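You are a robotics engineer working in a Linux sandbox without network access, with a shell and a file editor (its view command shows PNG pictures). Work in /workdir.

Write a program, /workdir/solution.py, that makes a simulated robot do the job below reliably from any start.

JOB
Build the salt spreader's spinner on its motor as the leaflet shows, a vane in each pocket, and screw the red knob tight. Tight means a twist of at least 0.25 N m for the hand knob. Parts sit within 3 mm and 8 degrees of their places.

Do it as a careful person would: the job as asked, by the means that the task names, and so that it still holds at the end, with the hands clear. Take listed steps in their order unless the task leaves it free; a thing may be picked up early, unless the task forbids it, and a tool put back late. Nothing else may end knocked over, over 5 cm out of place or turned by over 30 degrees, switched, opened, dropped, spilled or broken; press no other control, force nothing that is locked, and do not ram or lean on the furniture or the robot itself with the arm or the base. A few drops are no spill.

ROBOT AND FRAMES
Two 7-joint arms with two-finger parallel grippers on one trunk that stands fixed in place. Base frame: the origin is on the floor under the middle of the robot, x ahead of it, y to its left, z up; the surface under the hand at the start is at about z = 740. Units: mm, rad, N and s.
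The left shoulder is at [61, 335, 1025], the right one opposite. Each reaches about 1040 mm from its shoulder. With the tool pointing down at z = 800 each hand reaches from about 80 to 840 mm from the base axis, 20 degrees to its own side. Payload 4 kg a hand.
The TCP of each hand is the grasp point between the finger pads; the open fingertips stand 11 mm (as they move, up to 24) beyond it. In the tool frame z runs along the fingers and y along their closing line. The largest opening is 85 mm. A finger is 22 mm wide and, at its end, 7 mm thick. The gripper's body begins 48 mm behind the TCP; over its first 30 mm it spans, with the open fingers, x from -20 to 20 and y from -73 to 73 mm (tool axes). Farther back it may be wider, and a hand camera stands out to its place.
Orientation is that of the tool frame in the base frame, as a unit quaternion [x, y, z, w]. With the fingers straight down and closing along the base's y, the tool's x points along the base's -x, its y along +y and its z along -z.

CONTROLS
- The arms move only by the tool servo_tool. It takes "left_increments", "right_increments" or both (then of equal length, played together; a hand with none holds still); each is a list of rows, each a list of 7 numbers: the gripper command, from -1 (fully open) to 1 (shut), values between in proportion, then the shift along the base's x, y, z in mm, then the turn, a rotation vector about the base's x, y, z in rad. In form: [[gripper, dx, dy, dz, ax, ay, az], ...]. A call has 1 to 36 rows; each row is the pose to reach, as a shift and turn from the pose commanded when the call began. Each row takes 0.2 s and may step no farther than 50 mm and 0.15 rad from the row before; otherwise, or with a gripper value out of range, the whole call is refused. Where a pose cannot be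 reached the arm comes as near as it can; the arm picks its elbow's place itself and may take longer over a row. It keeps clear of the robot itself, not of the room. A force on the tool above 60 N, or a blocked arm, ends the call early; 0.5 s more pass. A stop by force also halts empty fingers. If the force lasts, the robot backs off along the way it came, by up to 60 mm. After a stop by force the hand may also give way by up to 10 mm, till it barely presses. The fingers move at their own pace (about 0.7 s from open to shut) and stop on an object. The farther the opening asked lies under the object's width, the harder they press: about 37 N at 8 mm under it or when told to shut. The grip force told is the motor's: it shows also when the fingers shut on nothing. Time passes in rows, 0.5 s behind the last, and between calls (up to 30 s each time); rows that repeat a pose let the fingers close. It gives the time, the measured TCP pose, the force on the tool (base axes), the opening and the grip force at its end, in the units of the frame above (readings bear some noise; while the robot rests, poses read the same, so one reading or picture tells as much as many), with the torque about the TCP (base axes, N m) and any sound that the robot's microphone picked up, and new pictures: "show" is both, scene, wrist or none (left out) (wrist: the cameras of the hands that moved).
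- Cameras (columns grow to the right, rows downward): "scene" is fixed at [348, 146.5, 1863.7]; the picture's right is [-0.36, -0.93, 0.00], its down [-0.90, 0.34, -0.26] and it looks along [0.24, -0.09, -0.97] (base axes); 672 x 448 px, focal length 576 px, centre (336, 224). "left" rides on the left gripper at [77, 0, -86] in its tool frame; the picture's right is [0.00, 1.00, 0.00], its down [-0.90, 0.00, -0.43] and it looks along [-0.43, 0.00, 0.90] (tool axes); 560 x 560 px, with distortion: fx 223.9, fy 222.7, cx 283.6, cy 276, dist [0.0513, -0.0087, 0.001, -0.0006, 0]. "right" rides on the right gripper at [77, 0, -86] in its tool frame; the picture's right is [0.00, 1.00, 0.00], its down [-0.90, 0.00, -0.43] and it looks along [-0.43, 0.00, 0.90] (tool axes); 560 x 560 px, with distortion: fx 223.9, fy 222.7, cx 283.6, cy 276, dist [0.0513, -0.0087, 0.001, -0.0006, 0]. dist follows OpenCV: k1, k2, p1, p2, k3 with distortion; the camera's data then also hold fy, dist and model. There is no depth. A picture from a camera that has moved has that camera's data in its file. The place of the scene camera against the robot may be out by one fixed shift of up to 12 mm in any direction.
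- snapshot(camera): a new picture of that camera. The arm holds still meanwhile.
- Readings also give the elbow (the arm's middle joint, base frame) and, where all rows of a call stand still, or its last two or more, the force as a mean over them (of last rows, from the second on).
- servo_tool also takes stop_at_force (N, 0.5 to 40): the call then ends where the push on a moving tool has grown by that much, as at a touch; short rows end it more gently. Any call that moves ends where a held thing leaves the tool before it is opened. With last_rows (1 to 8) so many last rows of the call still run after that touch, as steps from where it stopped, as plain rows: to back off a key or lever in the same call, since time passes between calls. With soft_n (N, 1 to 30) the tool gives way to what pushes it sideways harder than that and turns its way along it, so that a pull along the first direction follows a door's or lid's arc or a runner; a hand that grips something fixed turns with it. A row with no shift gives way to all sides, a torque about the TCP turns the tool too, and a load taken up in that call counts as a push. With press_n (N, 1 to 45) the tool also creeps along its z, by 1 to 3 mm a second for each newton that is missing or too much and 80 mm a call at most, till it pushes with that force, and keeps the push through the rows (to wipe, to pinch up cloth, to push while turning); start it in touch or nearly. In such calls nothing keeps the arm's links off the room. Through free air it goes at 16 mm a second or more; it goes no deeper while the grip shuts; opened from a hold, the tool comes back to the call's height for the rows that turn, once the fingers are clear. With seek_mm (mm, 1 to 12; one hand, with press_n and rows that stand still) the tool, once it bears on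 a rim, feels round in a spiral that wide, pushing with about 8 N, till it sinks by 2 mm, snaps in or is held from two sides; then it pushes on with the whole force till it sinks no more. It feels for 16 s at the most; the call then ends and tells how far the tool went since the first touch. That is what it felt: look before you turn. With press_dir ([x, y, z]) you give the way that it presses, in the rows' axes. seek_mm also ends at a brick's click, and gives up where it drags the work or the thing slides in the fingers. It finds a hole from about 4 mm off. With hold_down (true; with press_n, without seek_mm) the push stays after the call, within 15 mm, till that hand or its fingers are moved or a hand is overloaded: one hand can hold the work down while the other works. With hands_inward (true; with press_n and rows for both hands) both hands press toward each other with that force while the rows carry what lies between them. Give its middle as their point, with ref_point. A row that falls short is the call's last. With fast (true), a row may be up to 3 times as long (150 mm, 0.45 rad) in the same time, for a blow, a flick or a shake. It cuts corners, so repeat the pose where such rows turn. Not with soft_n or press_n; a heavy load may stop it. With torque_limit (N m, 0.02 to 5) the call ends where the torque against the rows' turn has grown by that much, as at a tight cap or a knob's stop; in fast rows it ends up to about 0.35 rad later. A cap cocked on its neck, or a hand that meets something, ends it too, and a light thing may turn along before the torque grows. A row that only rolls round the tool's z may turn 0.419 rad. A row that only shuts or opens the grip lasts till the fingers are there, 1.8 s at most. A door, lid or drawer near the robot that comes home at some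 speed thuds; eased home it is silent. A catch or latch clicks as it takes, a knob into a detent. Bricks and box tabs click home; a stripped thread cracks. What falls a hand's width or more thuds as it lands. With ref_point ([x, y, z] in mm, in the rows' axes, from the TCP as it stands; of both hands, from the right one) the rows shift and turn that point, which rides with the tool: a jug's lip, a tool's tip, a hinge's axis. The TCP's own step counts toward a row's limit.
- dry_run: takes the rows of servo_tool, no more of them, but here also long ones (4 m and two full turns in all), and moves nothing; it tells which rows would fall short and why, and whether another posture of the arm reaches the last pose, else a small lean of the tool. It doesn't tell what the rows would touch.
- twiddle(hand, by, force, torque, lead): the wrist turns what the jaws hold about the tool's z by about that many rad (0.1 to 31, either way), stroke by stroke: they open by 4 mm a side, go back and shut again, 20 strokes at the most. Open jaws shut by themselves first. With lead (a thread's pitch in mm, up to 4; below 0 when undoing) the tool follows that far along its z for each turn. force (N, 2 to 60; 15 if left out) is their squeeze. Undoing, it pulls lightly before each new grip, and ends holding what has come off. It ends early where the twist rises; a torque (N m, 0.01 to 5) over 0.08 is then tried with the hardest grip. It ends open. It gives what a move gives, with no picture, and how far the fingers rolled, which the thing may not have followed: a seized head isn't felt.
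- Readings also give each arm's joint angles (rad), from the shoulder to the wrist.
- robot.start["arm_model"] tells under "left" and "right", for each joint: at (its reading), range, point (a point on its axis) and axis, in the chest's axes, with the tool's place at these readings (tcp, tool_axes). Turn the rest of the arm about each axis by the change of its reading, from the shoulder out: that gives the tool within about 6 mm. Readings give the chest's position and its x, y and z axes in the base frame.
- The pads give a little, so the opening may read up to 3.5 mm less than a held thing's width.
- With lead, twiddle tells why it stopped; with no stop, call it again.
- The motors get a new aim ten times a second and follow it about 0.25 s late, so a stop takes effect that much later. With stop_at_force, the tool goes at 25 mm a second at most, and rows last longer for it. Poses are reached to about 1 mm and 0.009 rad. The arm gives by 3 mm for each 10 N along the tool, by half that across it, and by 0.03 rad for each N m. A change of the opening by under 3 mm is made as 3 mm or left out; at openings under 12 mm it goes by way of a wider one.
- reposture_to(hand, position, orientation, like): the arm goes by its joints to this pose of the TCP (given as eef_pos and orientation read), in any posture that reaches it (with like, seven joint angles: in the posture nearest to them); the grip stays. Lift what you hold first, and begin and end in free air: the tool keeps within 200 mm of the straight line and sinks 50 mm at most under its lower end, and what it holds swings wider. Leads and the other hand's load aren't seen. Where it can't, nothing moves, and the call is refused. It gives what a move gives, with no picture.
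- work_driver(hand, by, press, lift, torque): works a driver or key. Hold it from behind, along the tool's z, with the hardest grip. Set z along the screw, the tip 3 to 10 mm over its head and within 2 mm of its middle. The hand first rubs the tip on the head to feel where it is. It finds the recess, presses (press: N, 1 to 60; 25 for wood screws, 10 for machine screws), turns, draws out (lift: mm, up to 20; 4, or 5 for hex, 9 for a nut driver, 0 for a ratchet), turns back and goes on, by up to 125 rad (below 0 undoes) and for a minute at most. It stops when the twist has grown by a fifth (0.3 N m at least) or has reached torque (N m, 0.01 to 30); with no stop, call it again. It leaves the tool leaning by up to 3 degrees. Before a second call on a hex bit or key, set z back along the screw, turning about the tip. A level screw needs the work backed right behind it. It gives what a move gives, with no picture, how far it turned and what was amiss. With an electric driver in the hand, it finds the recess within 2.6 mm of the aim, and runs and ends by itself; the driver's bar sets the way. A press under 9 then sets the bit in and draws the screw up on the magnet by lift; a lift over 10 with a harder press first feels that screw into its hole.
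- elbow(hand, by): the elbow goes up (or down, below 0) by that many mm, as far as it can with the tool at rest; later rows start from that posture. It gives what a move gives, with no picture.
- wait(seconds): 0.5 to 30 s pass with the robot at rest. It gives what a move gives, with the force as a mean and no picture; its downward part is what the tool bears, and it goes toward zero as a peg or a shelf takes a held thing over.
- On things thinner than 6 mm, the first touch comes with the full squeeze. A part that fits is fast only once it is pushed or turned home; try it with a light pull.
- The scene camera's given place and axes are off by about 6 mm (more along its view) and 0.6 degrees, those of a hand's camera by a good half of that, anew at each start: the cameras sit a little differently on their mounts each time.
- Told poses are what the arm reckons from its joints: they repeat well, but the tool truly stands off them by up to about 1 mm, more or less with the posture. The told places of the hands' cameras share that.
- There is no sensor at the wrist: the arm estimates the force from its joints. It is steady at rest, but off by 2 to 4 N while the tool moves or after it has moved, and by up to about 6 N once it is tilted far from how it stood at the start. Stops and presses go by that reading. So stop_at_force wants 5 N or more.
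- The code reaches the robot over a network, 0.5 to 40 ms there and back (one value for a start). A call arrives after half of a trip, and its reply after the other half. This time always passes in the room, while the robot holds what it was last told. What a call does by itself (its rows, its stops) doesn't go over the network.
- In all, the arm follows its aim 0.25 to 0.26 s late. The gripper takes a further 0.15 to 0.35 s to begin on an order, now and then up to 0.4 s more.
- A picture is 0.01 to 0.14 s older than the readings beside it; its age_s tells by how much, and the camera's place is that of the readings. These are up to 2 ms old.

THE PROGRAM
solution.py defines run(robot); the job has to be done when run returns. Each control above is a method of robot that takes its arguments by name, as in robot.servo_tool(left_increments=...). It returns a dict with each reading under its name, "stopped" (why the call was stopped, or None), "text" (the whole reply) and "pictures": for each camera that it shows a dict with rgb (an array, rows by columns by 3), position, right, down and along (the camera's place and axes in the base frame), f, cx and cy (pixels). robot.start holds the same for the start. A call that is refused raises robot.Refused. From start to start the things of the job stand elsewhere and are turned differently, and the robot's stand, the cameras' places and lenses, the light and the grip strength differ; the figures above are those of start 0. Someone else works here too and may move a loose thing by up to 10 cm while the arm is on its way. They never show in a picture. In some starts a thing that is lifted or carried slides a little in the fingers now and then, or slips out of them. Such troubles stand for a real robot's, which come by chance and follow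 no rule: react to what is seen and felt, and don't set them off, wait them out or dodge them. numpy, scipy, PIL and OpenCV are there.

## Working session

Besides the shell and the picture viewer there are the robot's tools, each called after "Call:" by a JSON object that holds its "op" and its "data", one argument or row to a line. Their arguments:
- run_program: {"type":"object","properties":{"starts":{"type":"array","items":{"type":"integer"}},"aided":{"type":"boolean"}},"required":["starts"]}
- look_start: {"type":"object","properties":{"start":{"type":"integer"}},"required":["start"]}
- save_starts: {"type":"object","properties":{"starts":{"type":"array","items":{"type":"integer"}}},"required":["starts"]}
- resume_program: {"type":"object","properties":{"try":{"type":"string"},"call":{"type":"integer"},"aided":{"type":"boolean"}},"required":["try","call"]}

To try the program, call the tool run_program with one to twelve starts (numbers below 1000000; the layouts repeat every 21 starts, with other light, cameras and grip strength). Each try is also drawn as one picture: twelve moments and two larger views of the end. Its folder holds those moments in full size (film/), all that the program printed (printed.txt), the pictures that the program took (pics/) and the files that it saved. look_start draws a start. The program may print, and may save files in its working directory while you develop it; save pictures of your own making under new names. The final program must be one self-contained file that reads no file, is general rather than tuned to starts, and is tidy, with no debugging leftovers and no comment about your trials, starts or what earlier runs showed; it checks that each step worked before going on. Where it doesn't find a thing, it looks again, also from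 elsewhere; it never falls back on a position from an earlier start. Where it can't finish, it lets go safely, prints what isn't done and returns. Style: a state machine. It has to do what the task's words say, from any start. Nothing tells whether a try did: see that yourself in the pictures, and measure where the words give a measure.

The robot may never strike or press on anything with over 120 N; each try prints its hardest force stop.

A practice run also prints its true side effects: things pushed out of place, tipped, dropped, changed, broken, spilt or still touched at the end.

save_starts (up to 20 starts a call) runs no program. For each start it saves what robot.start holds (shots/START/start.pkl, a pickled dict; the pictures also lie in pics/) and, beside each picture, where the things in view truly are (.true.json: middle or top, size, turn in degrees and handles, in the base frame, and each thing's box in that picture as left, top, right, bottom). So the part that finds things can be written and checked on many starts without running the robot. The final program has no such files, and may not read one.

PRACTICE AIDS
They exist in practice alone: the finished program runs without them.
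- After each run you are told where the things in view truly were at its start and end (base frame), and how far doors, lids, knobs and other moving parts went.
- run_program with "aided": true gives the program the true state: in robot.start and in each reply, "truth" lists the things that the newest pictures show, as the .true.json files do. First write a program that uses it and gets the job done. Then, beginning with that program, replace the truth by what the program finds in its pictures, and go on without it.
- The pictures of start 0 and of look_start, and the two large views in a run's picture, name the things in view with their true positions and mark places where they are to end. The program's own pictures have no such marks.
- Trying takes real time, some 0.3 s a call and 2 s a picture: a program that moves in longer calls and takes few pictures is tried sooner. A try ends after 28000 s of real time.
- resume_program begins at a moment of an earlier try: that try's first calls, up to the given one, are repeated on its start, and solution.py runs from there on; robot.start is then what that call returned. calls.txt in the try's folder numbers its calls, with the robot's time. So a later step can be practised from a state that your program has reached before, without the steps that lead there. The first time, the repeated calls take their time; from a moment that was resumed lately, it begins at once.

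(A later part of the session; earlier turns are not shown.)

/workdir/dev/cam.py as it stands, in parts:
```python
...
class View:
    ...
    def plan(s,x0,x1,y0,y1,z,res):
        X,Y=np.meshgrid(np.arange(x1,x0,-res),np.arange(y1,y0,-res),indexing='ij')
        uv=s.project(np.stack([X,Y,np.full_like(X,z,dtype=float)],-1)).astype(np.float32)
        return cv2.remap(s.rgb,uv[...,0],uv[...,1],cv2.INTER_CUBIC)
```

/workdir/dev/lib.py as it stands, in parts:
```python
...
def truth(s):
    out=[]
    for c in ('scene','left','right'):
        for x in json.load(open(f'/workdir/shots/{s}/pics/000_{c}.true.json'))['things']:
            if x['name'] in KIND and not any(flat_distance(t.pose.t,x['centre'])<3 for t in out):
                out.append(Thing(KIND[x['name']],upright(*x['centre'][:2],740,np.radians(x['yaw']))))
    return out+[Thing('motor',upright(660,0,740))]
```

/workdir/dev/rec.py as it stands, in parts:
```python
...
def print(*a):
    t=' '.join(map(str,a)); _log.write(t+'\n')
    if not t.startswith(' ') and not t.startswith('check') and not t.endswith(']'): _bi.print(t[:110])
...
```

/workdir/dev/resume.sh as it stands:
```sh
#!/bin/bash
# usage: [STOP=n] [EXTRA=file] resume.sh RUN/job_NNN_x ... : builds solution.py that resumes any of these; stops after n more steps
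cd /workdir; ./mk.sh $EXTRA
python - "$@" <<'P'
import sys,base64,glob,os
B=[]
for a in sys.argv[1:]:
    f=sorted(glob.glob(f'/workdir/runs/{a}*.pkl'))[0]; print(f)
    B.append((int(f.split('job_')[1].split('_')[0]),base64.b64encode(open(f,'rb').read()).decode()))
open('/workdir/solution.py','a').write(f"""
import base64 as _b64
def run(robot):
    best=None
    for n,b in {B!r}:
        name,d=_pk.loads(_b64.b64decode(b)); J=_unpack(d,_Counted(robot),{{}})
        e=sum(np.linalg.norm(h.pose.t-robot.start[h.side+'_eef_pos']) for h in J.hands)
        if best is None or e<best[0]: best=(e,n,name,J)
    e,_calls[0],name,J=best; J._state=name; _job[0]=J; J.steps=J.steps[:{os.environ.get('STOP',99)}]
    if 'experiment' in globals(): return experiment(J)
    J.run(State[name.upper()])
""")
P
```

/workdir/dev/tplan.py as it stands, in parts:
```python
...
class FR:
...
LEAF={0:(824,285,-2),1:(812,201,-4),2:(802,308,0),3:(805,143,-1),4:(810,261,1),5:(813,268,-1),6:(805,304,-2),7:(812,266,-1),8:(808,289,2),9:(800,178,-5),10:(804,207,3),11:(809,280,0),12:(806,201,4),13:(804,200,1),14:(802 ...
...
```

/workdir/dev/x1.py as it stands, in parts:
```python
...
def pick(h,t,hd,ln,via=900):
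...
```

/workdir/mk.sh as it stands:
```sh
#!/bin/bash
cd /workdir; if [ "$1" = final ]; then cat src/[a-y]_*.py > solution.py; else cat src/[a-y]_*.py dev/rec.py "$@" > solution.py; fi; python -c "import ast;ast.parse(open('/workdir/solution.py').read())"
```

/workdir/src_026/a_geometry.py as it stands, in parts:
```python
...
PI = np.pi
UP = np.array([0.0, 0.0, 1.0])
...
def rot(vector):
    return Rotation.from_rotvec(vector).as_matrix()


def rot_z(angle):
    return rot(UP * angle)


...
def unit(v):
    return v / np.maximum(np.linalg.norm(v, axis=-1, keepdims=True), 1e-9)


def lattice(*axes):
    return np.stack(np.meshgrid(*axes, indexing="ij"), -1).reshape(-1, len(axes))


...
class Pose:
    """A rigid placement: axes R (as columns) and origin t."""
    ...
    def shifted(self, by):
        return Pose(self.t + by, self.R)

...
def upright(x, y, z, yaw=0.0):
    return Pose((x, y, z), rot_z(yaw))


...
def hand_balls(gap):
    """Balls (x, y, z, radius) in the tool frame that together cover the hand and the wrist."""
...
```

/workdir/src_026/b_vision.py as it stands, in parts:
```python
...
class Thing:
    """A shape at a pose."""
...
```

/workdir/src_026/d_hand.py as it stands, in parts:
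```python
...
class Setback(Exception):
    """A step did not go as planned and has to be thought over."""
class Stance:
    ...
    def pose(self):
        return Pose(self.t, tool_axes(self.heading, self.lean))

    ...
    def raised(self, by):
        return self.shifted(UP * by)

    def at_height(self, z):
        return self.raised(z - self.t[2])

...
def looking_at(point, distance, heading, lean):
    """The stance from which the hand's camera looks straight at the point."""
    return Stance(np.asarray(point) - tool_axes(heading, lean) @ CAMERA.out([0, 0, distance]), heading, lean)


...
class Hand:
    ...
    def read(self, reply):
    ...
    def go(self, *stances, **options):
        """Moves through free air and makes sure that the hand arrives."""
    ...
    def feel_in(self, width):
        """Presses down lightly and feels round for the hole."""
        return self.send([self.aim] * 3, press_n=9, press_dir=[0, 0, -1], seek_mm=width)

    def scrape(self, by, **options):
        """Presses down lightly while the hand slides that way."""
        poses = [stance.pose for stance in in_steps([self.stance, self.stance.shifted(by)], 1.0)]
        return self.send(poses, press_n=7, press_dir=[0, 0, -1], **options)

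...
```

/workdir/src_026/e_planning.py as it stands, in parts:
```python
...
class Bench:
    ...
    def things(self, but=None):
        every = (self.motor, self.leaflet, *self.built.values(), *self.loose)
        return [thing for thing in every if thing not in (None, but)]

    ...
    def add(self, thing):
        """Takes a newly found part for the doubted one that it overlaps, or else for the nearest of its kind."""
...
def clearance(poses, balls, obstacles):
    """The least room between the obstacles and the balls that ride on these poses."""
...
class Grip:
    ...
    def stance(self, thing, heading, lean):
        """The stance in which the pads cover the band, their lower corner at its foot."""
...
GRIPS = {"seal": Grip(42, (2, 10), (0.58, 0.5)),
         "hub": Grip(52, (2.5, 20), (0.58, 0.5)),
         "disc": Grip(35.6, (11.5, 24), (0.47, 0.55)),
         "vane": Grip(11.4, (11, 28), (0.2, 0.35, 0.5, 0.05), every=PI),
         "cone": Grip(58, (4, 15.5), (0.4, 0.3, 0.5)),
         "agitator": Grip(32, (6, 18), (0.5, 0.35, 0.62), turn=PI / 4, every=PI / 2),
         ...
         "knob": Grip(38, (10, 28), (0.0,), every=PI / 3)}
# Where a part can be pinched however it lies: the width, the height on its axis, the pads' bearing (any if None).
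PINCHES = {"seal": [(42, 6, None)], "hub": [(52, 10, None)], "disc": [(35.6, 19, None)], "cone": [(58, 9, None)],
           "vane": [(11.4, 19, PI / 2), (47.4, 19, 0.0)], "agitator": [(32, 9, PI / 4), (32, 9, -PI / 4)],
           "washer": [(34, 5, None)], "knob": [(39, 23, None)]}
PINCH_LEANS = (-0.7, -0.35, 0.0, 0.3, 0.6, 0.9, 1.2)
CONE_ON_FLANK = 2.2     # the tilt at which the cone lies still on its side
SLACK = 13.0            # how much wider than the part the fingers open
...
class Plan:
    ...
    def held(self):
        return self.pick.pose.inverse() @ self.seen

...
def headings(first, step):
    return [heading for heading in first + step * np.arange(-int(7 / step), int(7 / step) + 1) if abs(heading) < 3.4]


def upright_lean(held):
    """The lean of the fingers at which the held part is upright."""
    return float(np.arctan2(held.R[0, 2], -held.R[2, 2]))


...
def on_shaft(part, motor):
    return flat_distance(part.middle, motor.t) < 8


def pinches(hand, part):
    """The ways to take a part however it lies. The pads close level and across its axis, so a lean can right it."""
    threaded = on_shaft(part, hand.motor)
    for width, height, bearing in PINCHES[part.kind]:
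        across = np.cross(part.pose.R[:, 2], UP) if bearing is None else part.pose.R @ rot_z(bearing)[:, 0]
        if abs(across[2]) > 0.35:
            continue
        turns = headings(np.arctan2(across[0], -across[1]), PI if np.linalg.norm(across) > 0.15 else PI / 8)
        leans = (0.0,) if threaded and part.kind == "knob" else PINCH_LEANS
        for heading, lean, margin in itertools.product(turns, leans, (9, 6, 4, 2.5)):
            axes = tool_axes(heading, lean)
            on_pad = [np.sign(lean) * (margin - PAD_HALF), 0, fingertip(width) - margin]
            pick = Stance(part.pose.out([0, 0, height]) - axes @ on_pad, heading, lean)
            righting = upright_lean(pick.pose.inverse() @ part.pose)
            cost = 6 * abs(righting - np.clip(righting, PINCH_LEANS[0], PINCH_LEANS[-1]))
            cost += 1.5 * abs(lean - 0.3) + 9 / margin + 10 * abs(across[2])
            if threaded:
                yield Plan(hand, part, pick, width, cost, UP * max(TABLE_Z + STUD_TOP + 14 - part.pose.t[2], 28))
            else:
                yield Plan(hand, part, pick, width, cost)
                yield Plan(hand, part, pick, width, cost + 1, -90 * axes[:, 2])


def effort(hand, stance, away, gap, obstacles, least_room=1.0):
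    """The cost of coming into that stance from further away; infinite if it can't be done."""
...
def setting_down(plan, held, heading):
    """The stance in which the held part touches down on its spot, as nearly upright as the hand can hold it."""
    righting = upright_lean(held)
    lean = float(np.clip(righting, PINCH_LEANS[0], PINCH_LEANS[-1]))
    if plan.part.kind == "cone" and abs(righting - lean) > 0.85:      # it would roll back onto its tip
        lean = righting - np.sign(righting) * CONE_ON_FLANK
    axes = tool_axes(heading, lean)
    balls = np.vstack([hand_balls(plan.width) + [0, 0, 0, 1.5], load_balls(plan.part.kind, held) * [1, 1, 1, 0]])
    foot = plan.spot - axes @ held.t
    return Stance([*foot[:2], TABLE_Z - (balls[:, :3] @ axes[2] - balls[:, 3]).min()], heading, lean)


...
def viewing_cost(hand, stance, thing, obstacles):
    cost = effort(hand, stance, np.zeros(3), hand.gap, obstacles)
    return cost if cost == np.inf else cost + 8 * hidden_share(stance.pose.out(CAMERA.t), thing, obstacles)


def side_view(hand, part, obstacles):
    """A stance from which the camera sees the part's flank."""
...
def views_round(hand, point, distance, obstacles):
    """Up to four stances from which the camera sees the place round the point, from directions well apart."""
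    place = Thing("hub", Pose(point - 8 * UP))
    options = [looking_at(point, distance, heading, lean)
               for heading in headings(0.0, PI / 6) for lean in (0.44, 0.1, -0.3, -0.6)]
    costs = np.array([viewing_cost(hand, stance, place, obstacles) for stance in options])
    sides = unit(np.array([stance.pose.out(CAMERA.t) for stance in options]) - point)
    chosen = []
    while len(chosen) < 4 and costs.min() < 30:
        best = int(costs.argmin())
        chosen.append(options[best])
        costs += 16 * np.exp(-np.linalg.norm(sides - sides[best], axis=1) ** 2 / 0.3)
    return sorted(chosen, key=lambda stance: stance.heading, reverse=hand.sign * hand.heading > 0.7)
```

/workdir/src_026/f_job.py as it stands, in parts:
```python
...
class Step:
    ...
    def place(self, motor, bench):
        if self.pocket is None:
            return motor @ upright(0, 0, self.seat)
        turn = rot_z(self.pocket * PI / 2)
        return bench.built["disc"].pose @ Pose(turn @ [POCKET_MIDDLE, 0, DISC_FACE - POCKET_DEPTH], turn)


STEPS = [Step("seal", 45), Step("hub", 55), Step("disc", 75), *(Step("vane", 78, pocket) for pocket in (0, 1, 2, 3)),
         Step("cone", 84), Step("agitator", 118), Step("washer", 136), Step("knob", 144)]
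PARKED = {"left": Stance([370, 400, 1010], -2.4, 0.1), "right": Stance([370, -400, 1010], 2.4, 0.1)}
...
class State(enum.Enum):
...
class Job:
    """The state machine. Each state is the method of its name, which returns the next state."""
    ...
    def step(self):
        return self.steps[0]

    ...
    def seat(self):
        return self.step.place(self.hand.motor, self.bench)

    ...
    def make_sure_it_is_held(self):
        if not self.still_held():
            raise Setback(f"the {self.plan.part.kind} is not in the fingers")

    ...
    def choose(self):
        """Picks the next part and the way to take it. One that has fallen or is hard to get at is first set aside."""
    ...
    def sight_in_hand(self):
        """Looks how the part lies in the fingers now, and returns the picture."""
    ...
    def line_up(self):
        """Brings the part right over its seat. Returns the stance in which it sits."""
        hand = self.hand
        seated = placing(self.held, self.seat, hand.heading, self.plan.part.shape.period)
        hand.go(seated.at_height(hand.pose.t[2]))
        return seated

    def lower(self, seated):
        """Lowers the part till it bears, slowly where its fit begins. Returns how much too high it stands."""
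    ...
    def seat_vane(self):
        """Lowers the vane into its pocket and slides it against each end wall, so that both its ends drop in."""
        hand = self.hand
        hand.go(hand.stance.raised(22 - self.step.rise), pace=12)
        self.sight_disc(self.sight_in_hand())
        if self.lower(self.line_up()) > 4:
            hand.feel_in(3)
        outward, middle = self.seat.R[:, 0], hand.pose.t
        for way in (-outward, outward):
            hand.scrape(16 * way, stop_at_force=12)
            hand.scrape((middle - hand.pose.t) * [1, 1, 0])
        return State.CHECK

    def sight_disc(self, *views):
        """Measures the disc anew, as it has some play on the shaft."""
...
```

```bash
cd /workdir; python - <<'E'
def sub(f,a,b):
    s=open('src/'+f).read(); assert s.count(a)==1,(f,a,s.count(a)); open('src/'+f,'w').write(s.replace(a,b))
sub('f_job.py','''        """Lowers the vane into its pocket and slides it against each end wall, so that both its ends drop in."""
        hand = self.hand
        hand.go(hand.stance.raised(22 - self.step.rise), pace=12)
        self.sight_disc(self.sight_in_hand())
        if self.lower(self.line_up()) > 4:
            hand.feel_in(3)
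        outward, middle = self.seat.R[:, 0], hand.pose.t
        for way in (-outward, outward):
            hand.scrape(16 * way, stop_at_force=12)
            hand.scrape((middle - hand.pose.t) * [1, 1, 0])
        return State.CHECK
''','''        """Lowers the vane into its pocket and slides it to and fro, till both ends are in and it meets the walls."""
        hand = self.hand
        hand.go(hand.stance.raised(22 - self.step.rise), pace=12)
        self.sight_disc(self.sight_in_hand())
        on_rim, outward = self.lower(self.line_up()) > 4, self.seat.R[:, 0]
        for _ in range(3):
            if on_rim:
                hand.feel_in(4)
            on_rim = not all([self.meets_wall(-outward), self.meets_wall(outward)])
            if not on_rim:
                return State.CHECK
        raise Setback("the vane does not drop into its pocket")

    def meets_wall(self, way):
        """Slides the held vane that way and back again. True if the end of its pocket stopped it."""
        hand, middle = self.hand, self.hand.pose.t
        stopped = hand.scrape(16 * way, stop_at_force=12)
        self.make_sure_it_is_held()
        hand.scrape((middle - hand.pose.t) * [1, 1, 0])
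        return bool(stopped)
''')
sub('e_planning.py','''# Where a part can be pinched however it lies: the width, the height on its axis, the pads' bearing (any if None).
PINCHES = {"seal": [(42, 6, None)], "hub": [(52, 10, None)], "disc": [(35.6, 19, None)], "cone": [(58, 9, None)],
           "vane": [(11.4, 19, PI / 2), (47.4, 19, 0.0)], "agitator": [(32, 9, PI / 4), (32, 9, -PI / 4)],
           "washer": [(34, 5, None)], "knob": [(39, 23, None)]}
''','''# Where a part can be pinched however it lies: the width, the height on its axis and the line along which the pads
# close, in its own frame (None for any line across its axis).
PINCHES = {"seal": [(42, 6, None)], "hub": [(52, 10, None)], "disc": [(35.6, 19, None)], "cone": [(58, 9, None)],
           "vane": [(11.4, 19, (0, 1, 0)), (47.4, 19, (1, 0, 0)), (30, 14, (0, 0, 1))],
           "agitator": [(32, 9, (1, 1, 0)), (32, 9, (1, -1, 0))], "washer": [(34, 5, None)], "knob": [(39, 23, None)]}
''')
sub('e_planning.py','''    """The ways to take a part however it lies. The pads close level and across its axis, so a lean can right it."""
    threaded = on_shaft(part, hand.motor)
    for width, height, bearing in PINCHES[part.kind]:
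        across = np.cross(part.pose.R[:, 2], UP) if bearing is None else part.pose.R @ rot_z(bearing)[:, 0]
        if abs(across[2]) > 0.35:
            continue
''','''    """The ways to take a part however it lies. The pads close level, best across its axis so a lean can right it."""
    threaded = on_shaft(part, hand.motor)
    for width, height, closing in PINCHES[part.kind]:
        across = np.cross(part.pose.R[:, 2], UP) if closing is None else unit(part.pose.R @ closing)
        along_axis = abs(across @ part.pose.R[:, 2]) > 0.5
        if abs(across[2]) > (0.6 if along_axis else 0.35):
            continue
''')
sub('e_planning.py','''            cost = 6 * abs(righting - np.clip(righting, PINCH_LEANS[0], PINCH_LEANS[-1]))
''','''            cost = 40 if along_axis else 6 * abs(righting - np.clip(righting, PINCH_LEANS[0], PINCH_LEANS[-1]))
''')
sub('e_planning.py','''    righting = upright_lean(held)
    lean = float(''','''    righting = upright_lean(held) if abs(held.R[1, 2]) < 0.7 else plan.pick.lean
    lean = float(''')
E
./mk.sh final; awk 'length>120{print FILENAME": "FNR": "length}' src/*.py; cat dev/lib.py | head -30
cat > dev/tlean.py <<'E'
from tplan import *
for pocket in range(4):
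  for sgn in (1,-1):
   for others in (range(pocket),):
    s=2; J=Job(FR(s)); T=truth(s); B=J.bench; B.motor=T[-1]; B.loose=[t for t in T[:-1] if t.kind in('cone','agitator','washer','knob')]
    x,y,a=LEAF[s]; B.leaflet=Thing('leaflet',upright(x,y,740,np.radians(a)))
    for h in J.hands: h.motor=T[-1].pose; h.pose=PARKED[h.side].pose; h.heading=PARKED[h.side].heading
    for st in STEPS[:3+pocket]: B.built[st.name]=Thing(st.kind,st.place(T[-1].pose,B)); J.steps.pop(0)
    R=rot([sgn*1.15,0,0]); seat=J.seat
    v=Thing('vane',seat@Pose(np.array([0,-5*sgn,12])-R@[0,0,14],R)); B.loose.append(v)
    t0=time.time()
    try: r=J.choose(); p=J.plan; print(pocket,sgn,r,p.hand.side,p.width,round(p.cost,1),p.pick.t.round(),round(p.pick.heading,2),p.pick.lean,p.spot,round(time.time()-t0,1))
    except Setback as e: print(pocket,sgn,e)
E
cd dev; python tlean.py
```

```text
import glob,pickle,json,sys,time
for f in sorted(glob.glob('/workdir/src/[a-y]_*.py')): exec(compile(open(f).read(),f,'exec'))
from mont import *
np.set_printoptions(precision=2,suppress=True,linewidth=170)
def oldview(run,n,mount=np.zeros(6)):
    p=pickle.load(open(f'/workdir/runs/{run}/v_{n}.pkl','rb')); v=View(p,p['tcp'],p['gap'],mount if mount is not None else p['mount']); v.rec=p; return v
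def startview(s,h):
    S=pickle.load(open(f'/workdir/shots/{s}/start.pkl','rb'))
    return View(S['pictures'][h],S[h+'_eef_pos'],S[h+'_finger_gap'],np.zeros(6))
def overlay(v,thing,others=(),size=320,pad=8,gamma=.8,text=None):
    o=Outline.of(v,thing,others); uv=o.drawn(thing.pose)[0] if len(o.edges) else v.project(thing.pose.t[None])
    c=(uv.max(0)+uv.min(0))/2; r=np.ptp(uv,axis=0).max()/2+pad; s=size/2/r
    im=crop(v.rgb,c[0],c[1],r+.01,s,gamma)[:size,:size].copy()
    for u in uv: cv2.circle(im,tuple(int(round(a*4)) for a in (u-c+r)*s),4,(0,255,0),-1,cv2.LINE_AA,2)
    if text: cv2.putText(im,text,(3,14),0,.45,(255,255,0),1)
    return im
def fm(m): return f'{m[:3]} {np.degrees(m[3:6])}'
KIND={'shaft seal':'seal','drive hub':'hub','spinner disc':'disc','spinner vane':'vane','clamp cone':'cone','salt agitator':'agitator','thrust washer':'washer','hand knob':'knob'}
def truth(s):
    out=[]
    for c in ('scene','left','right'):
        for x in json.load(open(f'/workdir/shots/{s}/pics/000_{c}.true.json'))['things']:
            if x['name'] in KIND and not any(flat_distance(t.pose.t,x['centre'])<3 for t in out):
                out.append(Thing(KIND[x['name']],upright(*x['centre'][:2],740,np.radians(x['yaw']))))
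    return out+[Thing('motor',upright(660,0,740))]
0 1 State.APPROACH left 30 52.1 [718.  -5. 853.] 0.0 0.3 [480. 380. 740.] 0.3
0 -1 State.APPROACH right 30 52.1 [718.   5. 853.] 0.0 0.3 [ 620. -380.  740.] 0.3
1 1 State.APPROACH left 30 51.6 [665.  54. 853.] -1.57 0.3 [480. 380. 740.] 0.3
1 -1 State.APPROACH left 47.4 13.7 [637.  56. 845.] 0.0 1.2 [480. 380. 740.] 0.2
2 1 State.APPROACH left 47.4 11.9 [604.  19. 850.] -1.57 0.9 [440. 360. 740.] 0.2
2 -1 State.APPROACH right 47.4 15.4 [604. -19. 850.] 1.57 0.9 [440. 360. 740.] 0.2
3 1 State.APPROACH right 47.4 14.4 [641. -56. 850.] -0.0 0.9 [ 600. -380.  740.] 0.2
3 -1 State.APPROACH right 30 51.6 [665. -54. 853.] 1.57 0.3 [ 600. -380.  740.] 0.4
```

```bash
cd /workdir; cat > dev/h_topple.py <<'E'


# harness: let each vane go once on the pocket's rim
_seat=Job.seat_vane; _did=set()
def _tseat(self):
    if self.step.name in _did: return _seat(self)
    _did.add(self.step.name); hand=self.hand
    hand.go(hand.stance.raised(22 - self.step.rise), pace=12)
    self.sight_disc(self.sight_in_hand())
    s=self.line_up().shifted(self.seat.R[:,1]*3.0*(1 if (self.step.pocket//2+_calls[0])%2 else -1))
    self.lower(s); print('  ON RIM',self.step.name)
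    return State.CHECK
Job.seat_vane=_tseat
E
STOP=4 EXTRA=dev/h_topple.py dev/resume.sh 024_start109/job_129_seat 024_start116/job_131_seat
```

```text
/workdir/runs/024_start109/job_129_seat_vane.pkl
/workdir/runs/024_start116/job_131_seat_vane.pkl
```

Call:
{"op": "resume_program", "data": {
  "try": "024_start109",
  "call": 129,
  "aided": true
}}

```text
start 109: the program ran to its end; ended at 1120 s after 409 calls; force stops 0; side effects: none; picture: runs/032_start109/film.png
truly, at the start (base frame, mm): shaft seal middle [476.0, -28.0, 745.0], turned -119.0 degrees; drive hub middle [561.0, -227.0, 750.0], turned -65.0 degrees; spinner disc middle [579.0, 303.0, 752.0], turned -70.0 degrees; spinner vane middle [564.0, -38.0, 754.0], turned -1.0 degrees; spinner vane middle [772.0, -241.0, 754.0], turned -18.0 degrees; spinner vane middle [659.0, -184.0, 754.0], turned 28.0 degrees; spinner vane middle [593.0, -288.0, 754.0], turned -3.0 degrees; clamp cone middle [556.0, -370.0, 757.0], turned -59.0 degrees; salt agitator middle [652.0, -88.0, 749.0], turned -94.0 degrees; thrust washer middle [693.0, -273.0, 744.0], turned -85.0 degrees; hand knob middle [545.0, 97.0, 755.0], turned -54.0 degrees
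truly, at the end (base frame, mm): spinner disc middle [660.0, 0.0, 827.0], turned -89.0 degrees; spinner vane middle [660.0, 56.0, 832.0], turned 91.0 degrees; spinner vane middle [661.0, -56.0, 832.0], turned 90.0 degrees; spinner vane middle [716.0, 1.0, 832.0], turned 1.0 degrees; spinner vane middle [604.0, -1.0, 832.0], turned -179.0 degrees; clamp cone middle [556.0, -370.0, 757.0], turned -59.0 degrees; salt agitator middle [431.0, -319.0, 749.0], turned -45.0 degrees; thrust washer middle [693.0, -273.0, 744.0], turned -85.0 degrees; hand knob middle [545.0, 97.0, 755.0], turned -54.0 degrees
CHECK: the vane does not sit
found vane [666.  56. 830.] t83 s0.71.
found vane [474. 382. 747.] t89 s0.69.
found vane [460. 380. 754.] t2 s0.65.
CARRY: the right hand did not get through: stopped in row 15 (right hand): the held thing left the tool; the c
found vane [ 680. -115.  756.] t1 s0.81.
CHECK: the vane does not sit
found vane [604.   6. 830.] t68 s0.69.
found vane [445. 362. 747.] t89 s0.70.
found vane [431. 360. 754.] t1 s0.74.
CHECK: the vane does not sit
found vane [664. -55. 838.] t1 s0.72.
found vane [ 620. -291.  756.] t1 s0.71.
The spinner is built and its knob is tight.
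```

Call:
{"op": "resume_program", "data": {
  "try": "024_start116",
  "call": 131,
  "aided": true
}}

```text
start 116: the program ran to its end; ended at 1514 s after 561 calls; force stops 1, the hardest at 71 N; side effects: none; picture: runs/033_start116/film.png
truly, at the start (base frame, mm): shaft seal middle [542.0, -121.0, 745.0], turned -82.0 degrees; drive hub middle [438.0, -189.0, 750.0], turned -108.0 degrees; spinner disc middle [616.0, 285.0, 752.0], turned -48.0 degrees; spinner vane middle [672.0, -99.0, 754.0], turned 10.0 degrees; spinner vane middle [569.0, -215.0, 754.0], turned 3.0 degrees; spinner vane middle [636.0, -274.0, 754.0], turned -15.0 degrees; spinner vane middle [646.0, -333.0, 754.0], turned -26.0 degrees; clamp cone middle [533.0, -321.0, 757.0], turned -120.0 degrees; salt agitator middle [750.0, -211.0, 749.0], turned -36.0 degrees; thrust washer middle [858.0, -224.0, 744.0], turned -100.0 degrees; hand knob middle [639.0, 94.0, 755.0], turned -92.0 degrees
truly, at the end (base frame, mm): spinner disc middle [660.0, 0.0, 827.0], turned -93.0 degrees; spinner vane middle [657.0, -56.0, 832.0], turned 87.0 degrees; spinner vane middle [715.0, -3.0, 832.0], turned -3.0 degrees; spinner vane middle [663.0, 55.0, 832.0], turned 87.0 degrees; spinner vane middle [604.0, 2.0, 832.0], turned 177.0 degrees; clamp cone middle [533.0, -321.0, 757.0], turned -120.0 degrees; salt agitator middle [750.0, -211.0, 749.0], turned -36.0 degrees; thrust washer middle [858.0, -224.0, 744.0], turned -100.0 degrees; hand knob middle [439.0, 299.0, 755.0], turned -113.0 degrees
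CHECK: the vane does not sit
found vane [720.  -2. 835.] t6 s0.81.
found vane [619. 382. 755.] t1 s0.72.
CHECK: the vane does not sit
SEARCH: the left hand did not get through: stopped in row 7 (left hand): the force on the tool passed its limi
found vane [668.  67. 759.] t58 s0.60.
GRASP: the vane is not in the fingers
found vane [647.  87. 830.] t92 s0.66.
found vane [559. 381. 754.] t3 s0.66.
CHECK: the vane does not sit
found vane [606.  -6. 830.] t68 s0.65.
CARRY: the left hand did not get through: stopped in row 8 (left hand): the held thing left the tool; the comm
found vane [574.  73. 746.] t98 s0.62.
found vane [561. 381. 747.] t94 s0.69.
found vane [560. 381. 754.] t2 s0.64.
CHECK: the vane does not sit
found vane [668. -58. 833.] t90 s0.70.
GRASP: the vane is not in the fingers
found vane [665. -58. 830.] t79 s0.70.
found vane [ 429. -261.  747.] t97 s0.74.
found vane [ 431. -259.  754.] t2 s0.83.
The spinner is built and its knob is tight.
```

```bash
cd /workdir; n=$(grep -n "SEARCH: the left" runs/033_start116/log.txt | head -1 | cut -d: -f1); sed -n "$((n-32)),$((n+22))p" runs/033_start116/log.txt | cut -c1-290
```

```text
CHECK @237 [vane 2]
    r t=493 n=2 [665.6  51.3 861. ] h=1.55 l=0.19 err=[-0.25  0.22  5.38] F=[ 2.1 -0.8  2. ] gap=24.8 sq=0.1 tq=0.06 j=[ 0.56 -0.42  1.33  1.19]  
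    r t=494 n=5 [665.3  51.2 906.2] h=1.55 l=0.19 err=[-0.3 -0.1  0.2] F=[ 2.1 -0.3  3.1] gap=24.8 sq=0.0 tq=-0.11 j=[ 0.56 -0.41  1.45  1.15]  
    look 29 true [656.0, 55.0, 830.0] yaw 89.0 tilt 67 | mine [665.68  54.34 837.47] -90.9 tilt 0.3
    r t=498 n=18 [635.1  54.8 918. ] h=3.15 l=-0.31 err=[-0.61  0.46  0.4 ] F=[0.7 0.  0.9] gap=24.8 sq=0.1 tq=-0.05 j=[0.77 0.01 1.03 2.5 ]  
    look 30 true [656.0, 55.0, 830.0] yaw 89.0 tilt 67 | mine [665.68  54.34 837.47] -90.9 tilt 0.3
CHECK: the vane does not sit
RECOVER @242 [vane 2]
    r t=500 n=2 [635.2  54.7 918. ] h=3.14 l=-0.31 err=[-0.51  0.36  0.4 ] F=[0.7 0.  0.9] gap=24.8 sq=0.1 tq=-0.04 j=[0.77 0.01 1.04 2.5 ]  
    r t=501 n=4 [635.   54.5 947.8] h=3.14 l=-0.31 err=[-0.2 -0.2 -0.2] F=[0.3 0.6 0.2] gap=24.8 sq=0.1 tq=-0.23 j=[0.77 0.01 1.11 2.51]  
SEARCH @244 [vane 2]
    r t=503 n=2 [635.   54.5 947.7] h=3.14 l=-0.31 err=[-0.2 -0.2 -0.3] F=[0.2 0.7 0.2] gap=85.1 sq=0.1 tq=-0.24 j=[0.77 0.01 1.11 2.51]  
    r t=504 n=5 [513.8  54.9 923. ] h=3.14 l=-0.60 err=[-0.02  0.07  0.05] F=[2.  0.3 1.1] gap=85.1 sq=0.2 tq=0.01 j=[1.29 0.3  0.53 2.02]  
    look 31 [([656.0, 55.0, 830.0], 89.0, 67)]
    r t=506 n=6 [533.6 129.  922.9] h=2.62 l=-0.60 err=[ 0.03  0.46 -0.05] F=[0.9 0.6 2.1] gap=85.1 sq=0.1 tq=-0.01 j=[1.29 0.09 1.21 1.67]  
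    look 32 [([656.0, 55.0, 830.0], 89.0, 67)]
    r t=510 n=17 [646.   27.2 989.8] h=1.05 l=0.44 err=[ 0.46 -0.44  0.43] F=[-0.6  0.2  2. ] gap=85.1 sq=0.0 tq=-0.27 j=[ 0.67 -0.66  1.06  0.94]  
    look 33 [([656.0, 55.0, 830.0], 89.0, 67)]
    r t=515 n=24 [661.  -92.7 923.5] h=-1.57 l=-0.60 err=[-0.24 -0.12  0.55] F=[ 1.  -0.6  1.9] gap=85.1 sq=0.1 tq=-0.15 j=[ 0.39 -1.11  1.42 -1.2 ]  
    look 34 [([656.0, 55.0, 830.0], 89.0, 67)]
    r t=525 n=23 [ 458.4 -306.6  983.9] h=1.20 l=-0.12 err=[0.22 0.28 0.11] F=[0.9 1.  1.6] gap=85.1 sq=0.0 tq=-0.17 j=[ 0.45 -0.02  1.18  1.16]  
    r t=528 n=11 [ 369.9 -399.9 1009.8] h=2.40 l=0.10 err=[-0.1  0.1 -0.2] F=[ 2.2 -0.4 -0.2] gap=85.1 sq=0.1 tq=-0.04 j=[ 0.02 -0.09  1.25  2.74]  
    l t=529 n=2 [ 370.1  400.3 1009. ] h=-2.40 l=0.10 err=[ 0.1  0.3 -1. ] F=[-0.2  0.3  0.5] gap=85.1 sq=0.1 tq=-0.15 j=[-1.27  0.38  1.33  2.16]  
    l t=534 n=23 [575.6 219.7 933.5] h=0.37 l=-0.39 err=[-0.04  0.16 -1.42] F=[ 1.2  1.1 -0.1] gap=85.1 sq=0.0 tq=0.13 j=[-0.05  0.09  1.68 -0.64]  
    l t=537 n=11 [665.1 141.5 902.1] h=1.57 l=-0.60 err=[ 0.1   0.55 -0.61] F=[-2.7  2.6 -1.1] gap=85.1 sq=0.0 tq=0.44 j=[-0.14 -0.37  1.12 -1.48]  
    look 35 [([656.0, 55.0, 830.0], 89.0, 67)]
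    l t=542 n=24 [649.7 107.6 918.5] h=-1.05 l=0.44 err=[ 0.63  0.01 -0.88] F=[-1.5  0.   0. ] gap=85.1 sq=0.0 tq=0.34 j=[-0.21  0.35  0.78  0.54]  
    look 36 [([656.0, 55.0, 830.0], 89.0, 67)]
    l t=546 n=13 [634.5  26.7 902.4] h=-2.10 l=-0.60 err=[-0.02 -0.51 -0.31] F=[0.2 2.5 0.7] gap=85.1 sq=0.0 tq=-0.06 j=[0.59 0.98 1.61 1.11]  
    look 37 [([656.0, 55.0, 830.0], 89.0, 67)]
    l t=548 n=12 [646.6  40.8 897.7] h=-2.49 l=-0.59 err=[ 42.55 -39.2   -5.01] F=[ 1.1 -0.9  0.4] gap=85.1 sq=0.1 tq=0.04 j=[0.43 1.12 1.17 1.15]  stops so far: 1, the hardest at 71 N stopped in row 7 (left hand): the force on the tool passed its limit at 71 N (the readings are from after
  cpu 5.1
SEARCH: the left hand did not get through: stopped in row 7 (left hand): the force on the tool passed its limit at 71 N (the readings are from after the stop); the commanded pose is now the measured one
RECOVER @264 [vane 2]
    l t=549 n=4 [644.9  41.1 927.8] h=-2.52 l=-0.58 err=[-1.7  0.3  0.1] F=[-3.1  0.6  0.6] gap=85.1 sq=0.0 tq=-0.09 j=[0.45 1.06 1.31 1.32]  stops so far: 1, the hardest at 71 N
SEARCH @265 [vane 2]
    l t=555 n=29 [654.6 148.3 928.3] h=0.19 l=0.11 err=[-1.19 -0.24  0.5 ] F=[0.2 0.2 1.4] gap=85.1 sq=0.1 tq=0.27 j=[ 0.22  0.25  1.21 -0.65]  stops so far: 1, the hardest at 71 N
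    l t=560 n=19 [660.1 202.5 923.3] h=1.55 l=-0.60 err=[-1.14  0.25  0.35] F=[-1.7  1.3 -0.1] gap=85.1 sq=0.0 tq=0.2 j=[-0.19 -0.44  1.24 -1.36]  stops so far: 1, the hardest at 71 N
    l t=560 n=2 [661.3 202.2 923.4] h=1.57 l=-0.60 err=[ 0.06 -0.05  0.45] F=[-1.4  1.5 -0.5] gap=85.1 sq=0.0 tq=0.24 j=[-0.19 -0.45  1.22 -1.37]  stops so far: 1, the hardest at 71 N
    look 38 [([656.0, 55.0, 830.0], 89.0, 67)]
    l t=566 n=24 [646.   82.  990.1] h=-1.04 l=0.45 err=[ 0.46 -0.03  0.73] F=[-1.1  2.7  0.2] gap=85.1 sq=0.0 tq=0.11 j=[-0.12  0.2   0.92  0.58]  stops so far: 1, the hardest at 71 N
    look 39 [([656.0, 55.0, 830.0], 89.0, 67)]
    l t=570 n=17 [533.6 -19.1 923.2] h=-2.62 l=-0.60 err=[ 0.03 -0.23  0.25] F=[-2.8  1.4  1.4] gap=85.1 sq=0.1 tq=-0.03 j=[0.62 1.06 1.28 1.12]  stops so far: 1, the hardest at 71 N
    look 40 [([656.0, 55.0, 830.0], 89.0, 67)]
    l t=572 n=6 [513.9  54.7 923.4] h=-3.14 l=-0.60 err=[ 0.08 -0.13  0.45] F=[-3.   0.3  1.4] gap=85.1 sq=0.2 tq=0.01 j=[0.3  1.27 0.78 1.34]  stops so far: 1, the hardest at 71 N
    look 41 [([656.0, 55.0, 830.0], 89.0, 67)]
    l t=583 n=29 [587.4 107.8 923.8] h=-0.41 l=0.10 err=[ 0.49 -0.58  0.4 ] F=[-0.5  0.2  1. ] gap=85.1 sq=0.1 tq=0.11 j=[ 0.24  0.2   1.06 -0.13]  stops so far: 1, the hardest at 71 N
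    l t=588 n=24 [639.9 147.7 924. ] h=1.57 l=-0.60 err=[-0.1   0.28  1.05] F=[-0.8 -0.1  1.6] gap=85.1 sq=0.1 tq=0.11 j=[-0.02 -0.61  1.16 -1.33]  stops so far: 1, the hardest at 71 N
    look 42 [([656.0, 55.0, 830.0], 89.0, 67)]
    l t=593 n=24 [624.6  26.7 990.1] h=-1.05 l=0.44 err=[ 0.3  -0.49  0.73] F=[-2.1  1.5  0.4] gap=85.1 sq=0.1 tq=0.15 j=[0.07 0.09 0.88 0.55]  stops so far: 1, the hardest at 71 N
    look 43 [([656.0, 55.0, 830.0], 89.0, 67)]
    l t=597 n=17 [511.7 -73.9 923. ] h=-2.62 l=-0.60 err=[-0.63 -0.19  0.05] F=[-2.2  2.5  1. ] gap=85.1 sq=0.1 tq=-0.05 j=[0.82 0.93 1.3  1.17]  stops so far: 1, the hardest at 71 N
    look 44 [([656.0, 55.0, 830.0], 89.0, 67)]
    l t=599 n=6 [492.1  -0.1 923.6] h=-3.14 l=-0.60 err=[-0.48 -0.1   0.65] F=[-2.8 -0.3  1.4] gap=85.1 sq=0.1 tq=0.21 j=[0.58 1.16 0.78 1.34]  stops so far: 1, the hardest at 71 N
    look 45 [([656.0, 55.0, 830.0], 89.0, 67)]
```

View /workdir/runs/033_start116/film.png

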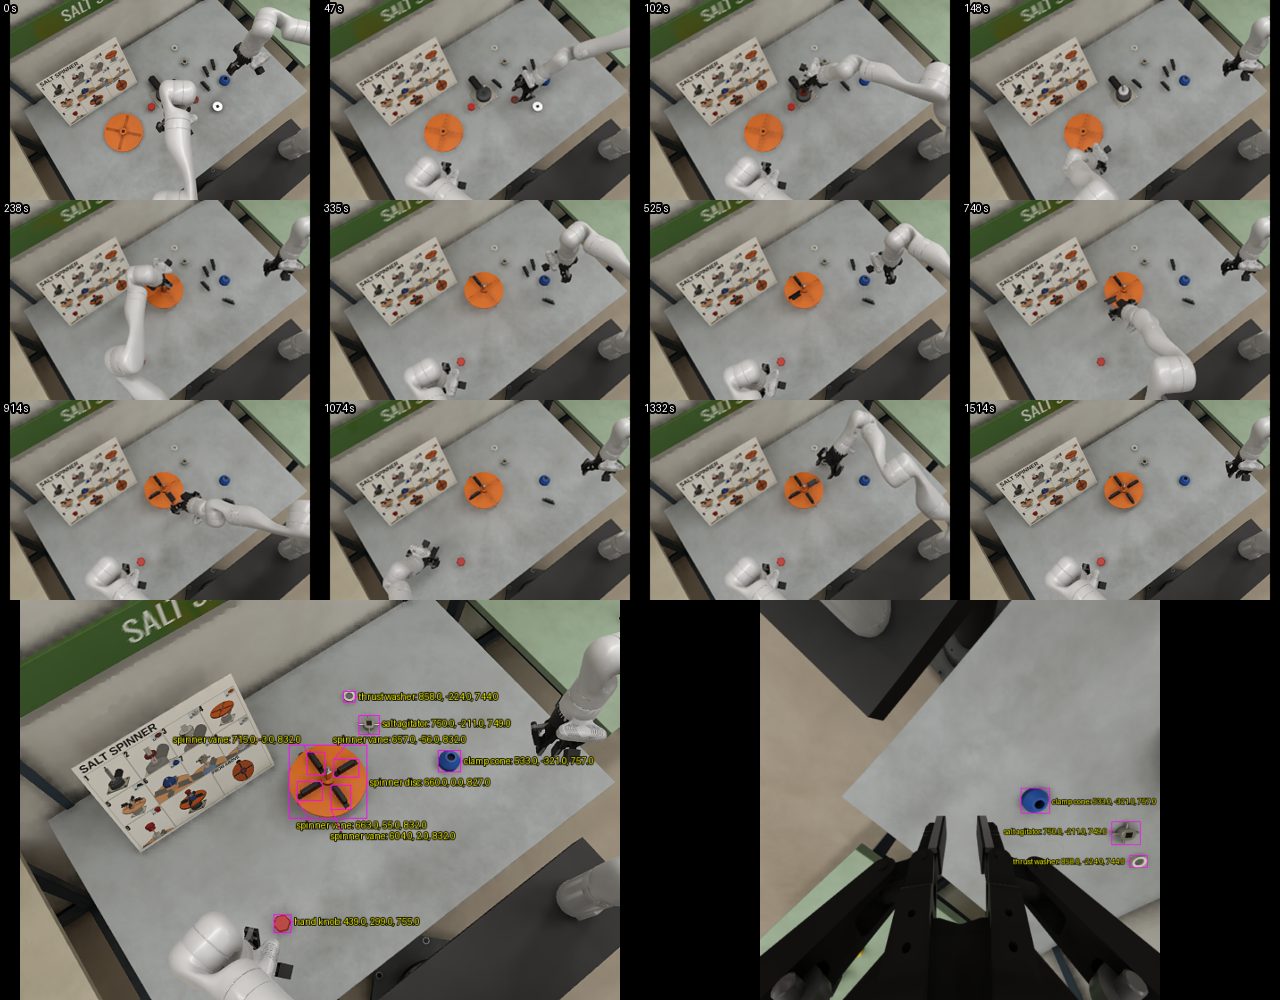

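```bash
cd /workdir; cat > dev/tview.py <<'E'
from tplan import *
def scene(s,n):
    J=Job(FR(s)); T=truth(s); B=J.bench; B.motor=T[-1]; B.loose=[t for t in T[:-1] if t.kind not in [x.kind for x in STEPS[:n]]]
    x,y,a=LEAF[s]; B.leaflet=Thing('leaflet',upright(x,y,740,np.radians(a)))
    for h in J.hands: h.motor=T[-1].pose; h.pose=PARKED[h.side].pose; h.heading=PARKED[h.side].heading
    for st in STEPS[:n]: B.built[st.name]=Thing(st.kind,st.place(T[-1].pose,B)); J.steps.pop(0)
    return J
rooms=[];bad=0;counts=[];r2=[]
for s in (2,3,15):
    for n in range(1,12):
        J=scene(s,n); part=J.bench.built[STEPS[n-1].name]
        for h in J.hands:
            h.gap=GRIPS[part.kind].width+SLACK
            for hd in (-1,0.5,2):
                h.heading=h.sign*hd; sv=side_view(h,part,J.bench.things())
                bad+=viewing_cost(h,sv,part,J.bench.things())==np.inf
                rooms.append(clearance([sv.pose],hand_balls(h.gap),J.bench.things()))
    J=scene(s,5)
    for p in [(660+r*np.cos(a),r*np.sin(a),z) for r,z in((0,850),(56,830),(90,830),(80,750),(140,750)) for a in np.arange(0,6.2,1.05)]:
        p=np.array(p); h=J.hands[int(p[1]>0)]; h.gap=85
        V=views_round(h,p,200,J.bench.things()); counts.append(len(V)); r2+=[clearance([v.pose],hand_balls(85),J.bench.things()) for v in V]
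print('side rooms',np.percentile(rooms,[0,5,25,50]),'infeasible',bad,'| round counts',np.bincount(counts),'rooms',np.percentile(r2,[0,5,25,50]))
E
cd dev; python tview.py; cd ..; python - <<'E'
def sub(f,a,b):
    s=open('src/'+f).read(); assert s.count(a)==1,(f,a,s.count(a)); open('src/'+f,'w').write(s.replace(a,b))
sub('e_planning.py','''    cost = effort(hand, stance, np.zeros(3), hand.gap, obstacles)
''','''    cost = effort(hand, stance, np.zeros(3), hand.gap, obstacles, least_room=19)
''')
E
cd dev; python tview.py
```

```text
side rooms [20.79 21.49 26.5  33.49] infeasible 0 | round counts [ 3  0  3  0 84] rooms [ 2.39  8.8  15.22 50.93]
side rooms [20.79 21.49 26.5  33.49] infeasible 0 | round counts [18  0  3  0 69] rooms [19.25 22.51 41.38 55.6 ]
```

```bash
cd /workdir; python - <<'E'
def sub(f,a,b):
    s=open('src/'+f).read(); assert s.count(a)==1,(f,a,s.count(a)); open('src/'+f,'w').write(s.replace(a,b))
sub('e_planning.py','''    options = [looking_at(point, distance, heading, lean)
               for heading in headings(0.0, PI / 6) for lean in (0.44, 0.1, -0.3, -0.6)]
    costs = np.array([viewing_cost(hand, stance, place, obstacles) for stance in options])
''','''    choices = lattice((0, 30, 60), headings(0.0, PI / 6), (0.44, 0.1, -0.3, -0.6))
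    options = [looking_at(point, distance + back, heading, lean) for back, heading, lean in choices]
    costs = np.array([viewing_cost(hand, stance, place, obstacles) for stance in options]) + choices[:, 0] / 10
''')
E
cd dev; sed -i 's/counts.append(len(V));/counts.append(len(V)); (len(V)<3) and s==2 and print(p.round(),len(V));/' tview.py; time python tview.py
```

```text
side rooms [20.79 21.49 26.5  33.49] infeasible 0 | round counts [ 0  0  0  6 84] rooms [19.25 20.78 28.74 43.14]
real	0m21.854s
user	0m21.790s
sys	0m0.107s
```

```bash
cd /workdir; cat > dev/h_rim.py <<'E'


# harness: aim each vane off its pocket and report it as down
_line=Job.line_up; _lower=Job.lower
def _l(self):
    s=_line(self)
    if self.step.kind!='vane': return s
    s=s.shifted(self.seat.R[:,1]*2.3*(1 if _calls[0]%2 else -1)); self.hand.go(s.at_height(self.hand.pose.t[2])); return s
def _lo(self,seated):
    r=_lower(self,seated)
    return 0 if self.step.kind=='vane' else r
Job.line_up=_l; Job.lower=_lo
_mw=Job.meets_wall
def _m(self,way):
    r=_mw(self,way); print(f'wall {self.step.name} {r} z{self.hand.pose.t[2]:.0f}.'); return r
Job.meets_wall=_m
E
STOP=4 EXTRA=dev/h_rim.py dev/resume.sh 024_start109/job_129_seat 024_start116/job_131_seat
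```

```text
/workdir/runs/024_start109/job_129_seat_vane.pkl
/workdir/runs/024_start116/job_131_seat_vane.pkl
```

Call:
{"op": "resume_program", "data": {
  "try": "024_start109",
  "call": 129,
  "aided": true
}}

```text
start 109: the program ran to its end; ended at 462 s after 105 calls; force stops 0; side effects: none; picture: runs/034_start109/film.png
truly, at the start (base frame, mm): shaft seal middle [476.0, -28.0, 745.0], turned -119.0 degrees; drive hub middle [561.0, -227.0, 750.0], turned -65.0 degrees; spinner disc middle [579.0, 303.0, 752.0], turned -70.0 degrees; spinner vane middle [564.0, -38.0, 754.0], turned -1.0 degrees; spinner vane middle [772.0, -241.0, 754.0], turned -18.0 degrees; spinner vane middle [659.0, -184.0, 754.0], turned 28.0 degrees; spinner vane middle [593.0, -288.0, 754.0], turned -3.0 degrees; clamp cone middle [556.0, -370.0, 757.0], turned -59.0 degrees; salt agitator middle [652.0, -88.0, 749.0], turned -94.0 degrees; thrust washer middle [693.0, -273.0, 744.0], turned -85.0 degrees; hand knob middle [545.0, 97.0, 755.0], turned -54.0 degrees
truly, at the end (base frame, mm): spinner disc middle [660.0, 0.0, 827.0], turned -89.0 degrees; spinner vane middle [661.0, -56.0, 832.0], turned 91.0 degrees; spinner vane middle [604.0, 0.0, 832.0], turned 0.0 degrees; spinner vane middle [716.0, 1.0, 832.0], turned 1.0 degrees; spinner vane middle [660.0, 56.0, 832.0], turned 91.0 degrees; clamp cone middle [556.0, -370.0, 757.0], turned -59.0 degrees; salt agitator middle [431.0, -319.0, 749.0], turned -45.0 degrees; thrust washer middle [693.0, -273.0, 744.0], turned -85.0 degrees; hand knob middle [545.0, 97.0, 755.0], turned -54.0 degrees
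wall vane 1 True z859.
wall vane 1 True z858.
wall vane 2 True z861.
wall vane 2 False z861.
wall vane 2 True z855.
wall vane 2 True z855.
wall vane 3 True z860.
wall vane 3 True z854.
wall vane 4 True z860.
wall vane 4 False z860.
wall vane 4 True z855.
wall vane 4 True z854.
The spinner is built and its knob is tight.
```

Call:
{"op": "resume_program", "data": {
  "try": "024_start116",
  "call": 131,
  "aided": true
}}

```text
start 116: the program ran to its end; ended at 470 s after 106 calls; force stops 0; side effects: none; picture: runs/035_start116/film.png
truly, at the start (base frame, mm): shaft seal middle [542.0, -121.0, 745.0], turned -82.0 degrees; drive hub middle [438.0, -189.0, 750.0], turned -108.0 degrees; spinner disc middle [616.0, 285.0, 752.0], turned -48.0 degrees; spinner vane middle [672.0, -99.0, 754.0], turned 10.0 degrees; spinner vane middle [569.0, -215.0, 754.0], turned 3.0 degrees; spinner vane middle [636.0, -274.0, 754.0], turned -15.0 degrees; spinner vane middle [646.0, -333.0, 754.0], turned -26.0 degrees; clamp cone middle [533.0, -321.0, 757.0], turned -120.0 degrees; salt agitator middle [750.0, -211.0, 749.0], turned -36.0 degrees; thrust washer middle [858.0, -224.0, 744.0], turned -100.0 degrees; hand knob middle [639.0, 94.0, 755.0], turned -92.0 degrees
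truly, at the end (base frame, mm): spinner disc middle [660.0, 0.0, 827.0], turned -90.0 degrees; spinner vane middle [661.0, -56.0, 832.0], turned 91.0 degrees; spinner vane middle [716.0, 1.0, 832.0], turned 0.0 degrees; spinner vane middle [659.0, 56.0, 832.0], turned 90.0 degrees; spinner vane middle [605.0, 0.0, 832.0], turned 0.0 degrees; clamp cone middle [533.0, -321.0, 757.0], turned -120.0 degrees; salt agitator middle [750.0, -211.0, 749.0], turned -36.0 degrees; thrust washer middle [858.0, -224.0, 744.0], turned -100.0 degrees; hand knob middle [439.0, 299.0, 755.0], turned -113.0 degrees
wall vane 1 True z856.
wall vane 1 True z855.
wall vane 2 True z862.
wall vane 2 False z862.
wall vane 2 True z857.
wall vane 2 True z856.
wall vane 3 True z862.
wall vane 3 False z861.
wall vane 3 True z856.
wall vane 3 True z855.
wall vane 4 True z856.
wall vane 4 True z856.
The spinner is built and its knob is tight.
```

```bash
cd /workdir; ls runs/024_start110 runs/024_start112 | grep seat_vane; a=$(ls runs/024_start110 | grep seat_vane | head -1 | sed 's/.pkl//'); echo $a; STOP=4 EXTRA=dev/h_topple.py dev/resume.sh 024_start110/$a 024_start116/job_131_seat
```

```text
job_113_seat_vane.pkl
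job_137_seat_vane.pkl
job_162_seat_vane.pkl
job_188_seat_vane.pkl
job_137_seat_vane.pkl
job_161_seat_vane.pkl
job_185_seat_vane.pkl
job_208_seat_vane.pkl
job_113_seat_vane
/workdir/runs/024_start110/job_113_seat_vane.pkl
/workdir/runs/024_start116/job_131_seat_vane.pkl
```

Call:
{"op": "resume_program", "data": {
  "try": "024_start116",
  "call": 131,
  "aided": true
}}

```text
start 116: the program ran to its end; ended at 1887 s after 674 calls; force stops 0; side effects: none; picture: runs/036_start116/film.png
truly, at the start (base frame, mm): shaft seal middle [542.0, -121.0, 745.0], turned -82.0 degrees; drive hub middle [438.0, -189.0, 750.0], turned -108.0 degrees; spinner disc middle [616.0, 285.0, 752.0], turned -48.0 degrees; spinner vane middle [672.0, -99.0, 754.0], turned 10.0 degrees; spinner vane middle [569.0, -215.0, 754.0], turned 3.0 degrees; spinner vane middle [636.0, -274.0, 754.0], turned -15.0 degrees; spinner vane middle [646.0, -333.0, 754.0], turned -26.0 degrees; clamp cone middle [533.0, -321.0, 757.0], turned -120.0 degrees; salt agitator middle [750.0, -211.0, 749.0], turned -36.0 degrees; thrust washer middle [858.0, -224.0, 744.0], turned -100.0 degrees; hand knob middle [639.0, 94.0, 755.0], turned -92.0 degrees
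truly, at the end (base frame, mm): spinner disc middle [660.0, 0.0, 827.0], turned -90.0 degrees; spinner vane middle [657.0, -54.0, 838.0], turned 89.0 degrees; spinner vane middle [604.0, -1.0, 832.0], turned -180.0 degrees; spinner vane middle [660.0, 56.0, 832.0], turned -90.0 degrees; spinner vane middle [717.0, 0.0, 832.0], turned 0.0 degrees; clamp cone middle [533.0, -321.0, 757.0], turned -120.0 degrees; salt agitator middle [750.0, -211.0, 749.0], turned -36.0 degrees; thrust washer middle [858.0, -224.0, 744.0], turned -100.0 degrees; hand knob middle [439.0, 299.0, 755.0], turned -113.0 degrees
CHECK: the vane does not sit
found vane [720.  -2. 835.] t7 s0.83.
found vane [619. 382. 756.] t1 s0.70.
CARRY: the left hand did not get through: stopped in row 6 (left hand): the held thing left the tool; the comm
found vane [637. 309. 754.] t4 s0.67.
CARRY: the left hand did not get through: stopped in row 8 (left hand): the held thing left the tool; the comm
found vane [650. 198. 755.] t1 s0.73.
CHECK: the vane does not sit
found vane [666.  57. 838.] t178 s0.60.
found vane [567. 384. 753.] t178 s0.74.
found vane [649. 198. 754.] t0 s0.71.
found vane [586. 334. 753.] t178 s0.75.
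found vane [650. 197. 754.] t3 s0.73.
found vane [583. 339. 753.] t178 s0.76.
found vane [587. 333. 754.] t178 s0.78.
found vane [650. 198. 755.] t2 s0.77.
found vane [585. 340. 754.] t174 s0.79.
found vane [547. 408. 754.] t175 s0.79.
found vane [589. 408. 753.] t179 s0.78.
found vane [563. 391. 754.] t3 s0.73.
found vane [649. 198. 755.] t2 s0.72.
CHECK: the vane does not sit
found vane [605.   6. 828.] t58 s0.66.
CHOOSE: no way to get at the vane
found vane [605.   6. 828.] t59 s0.65.
CHOOSE: no way to get at the vane
found vane [605.   5. 829.] t68 s0.66.
found vane [563. 381. 747.] t96 s0.66.
found vane [561. 379. 754.] t3 s0.67.
The spinner is built and its knob is tight.
```

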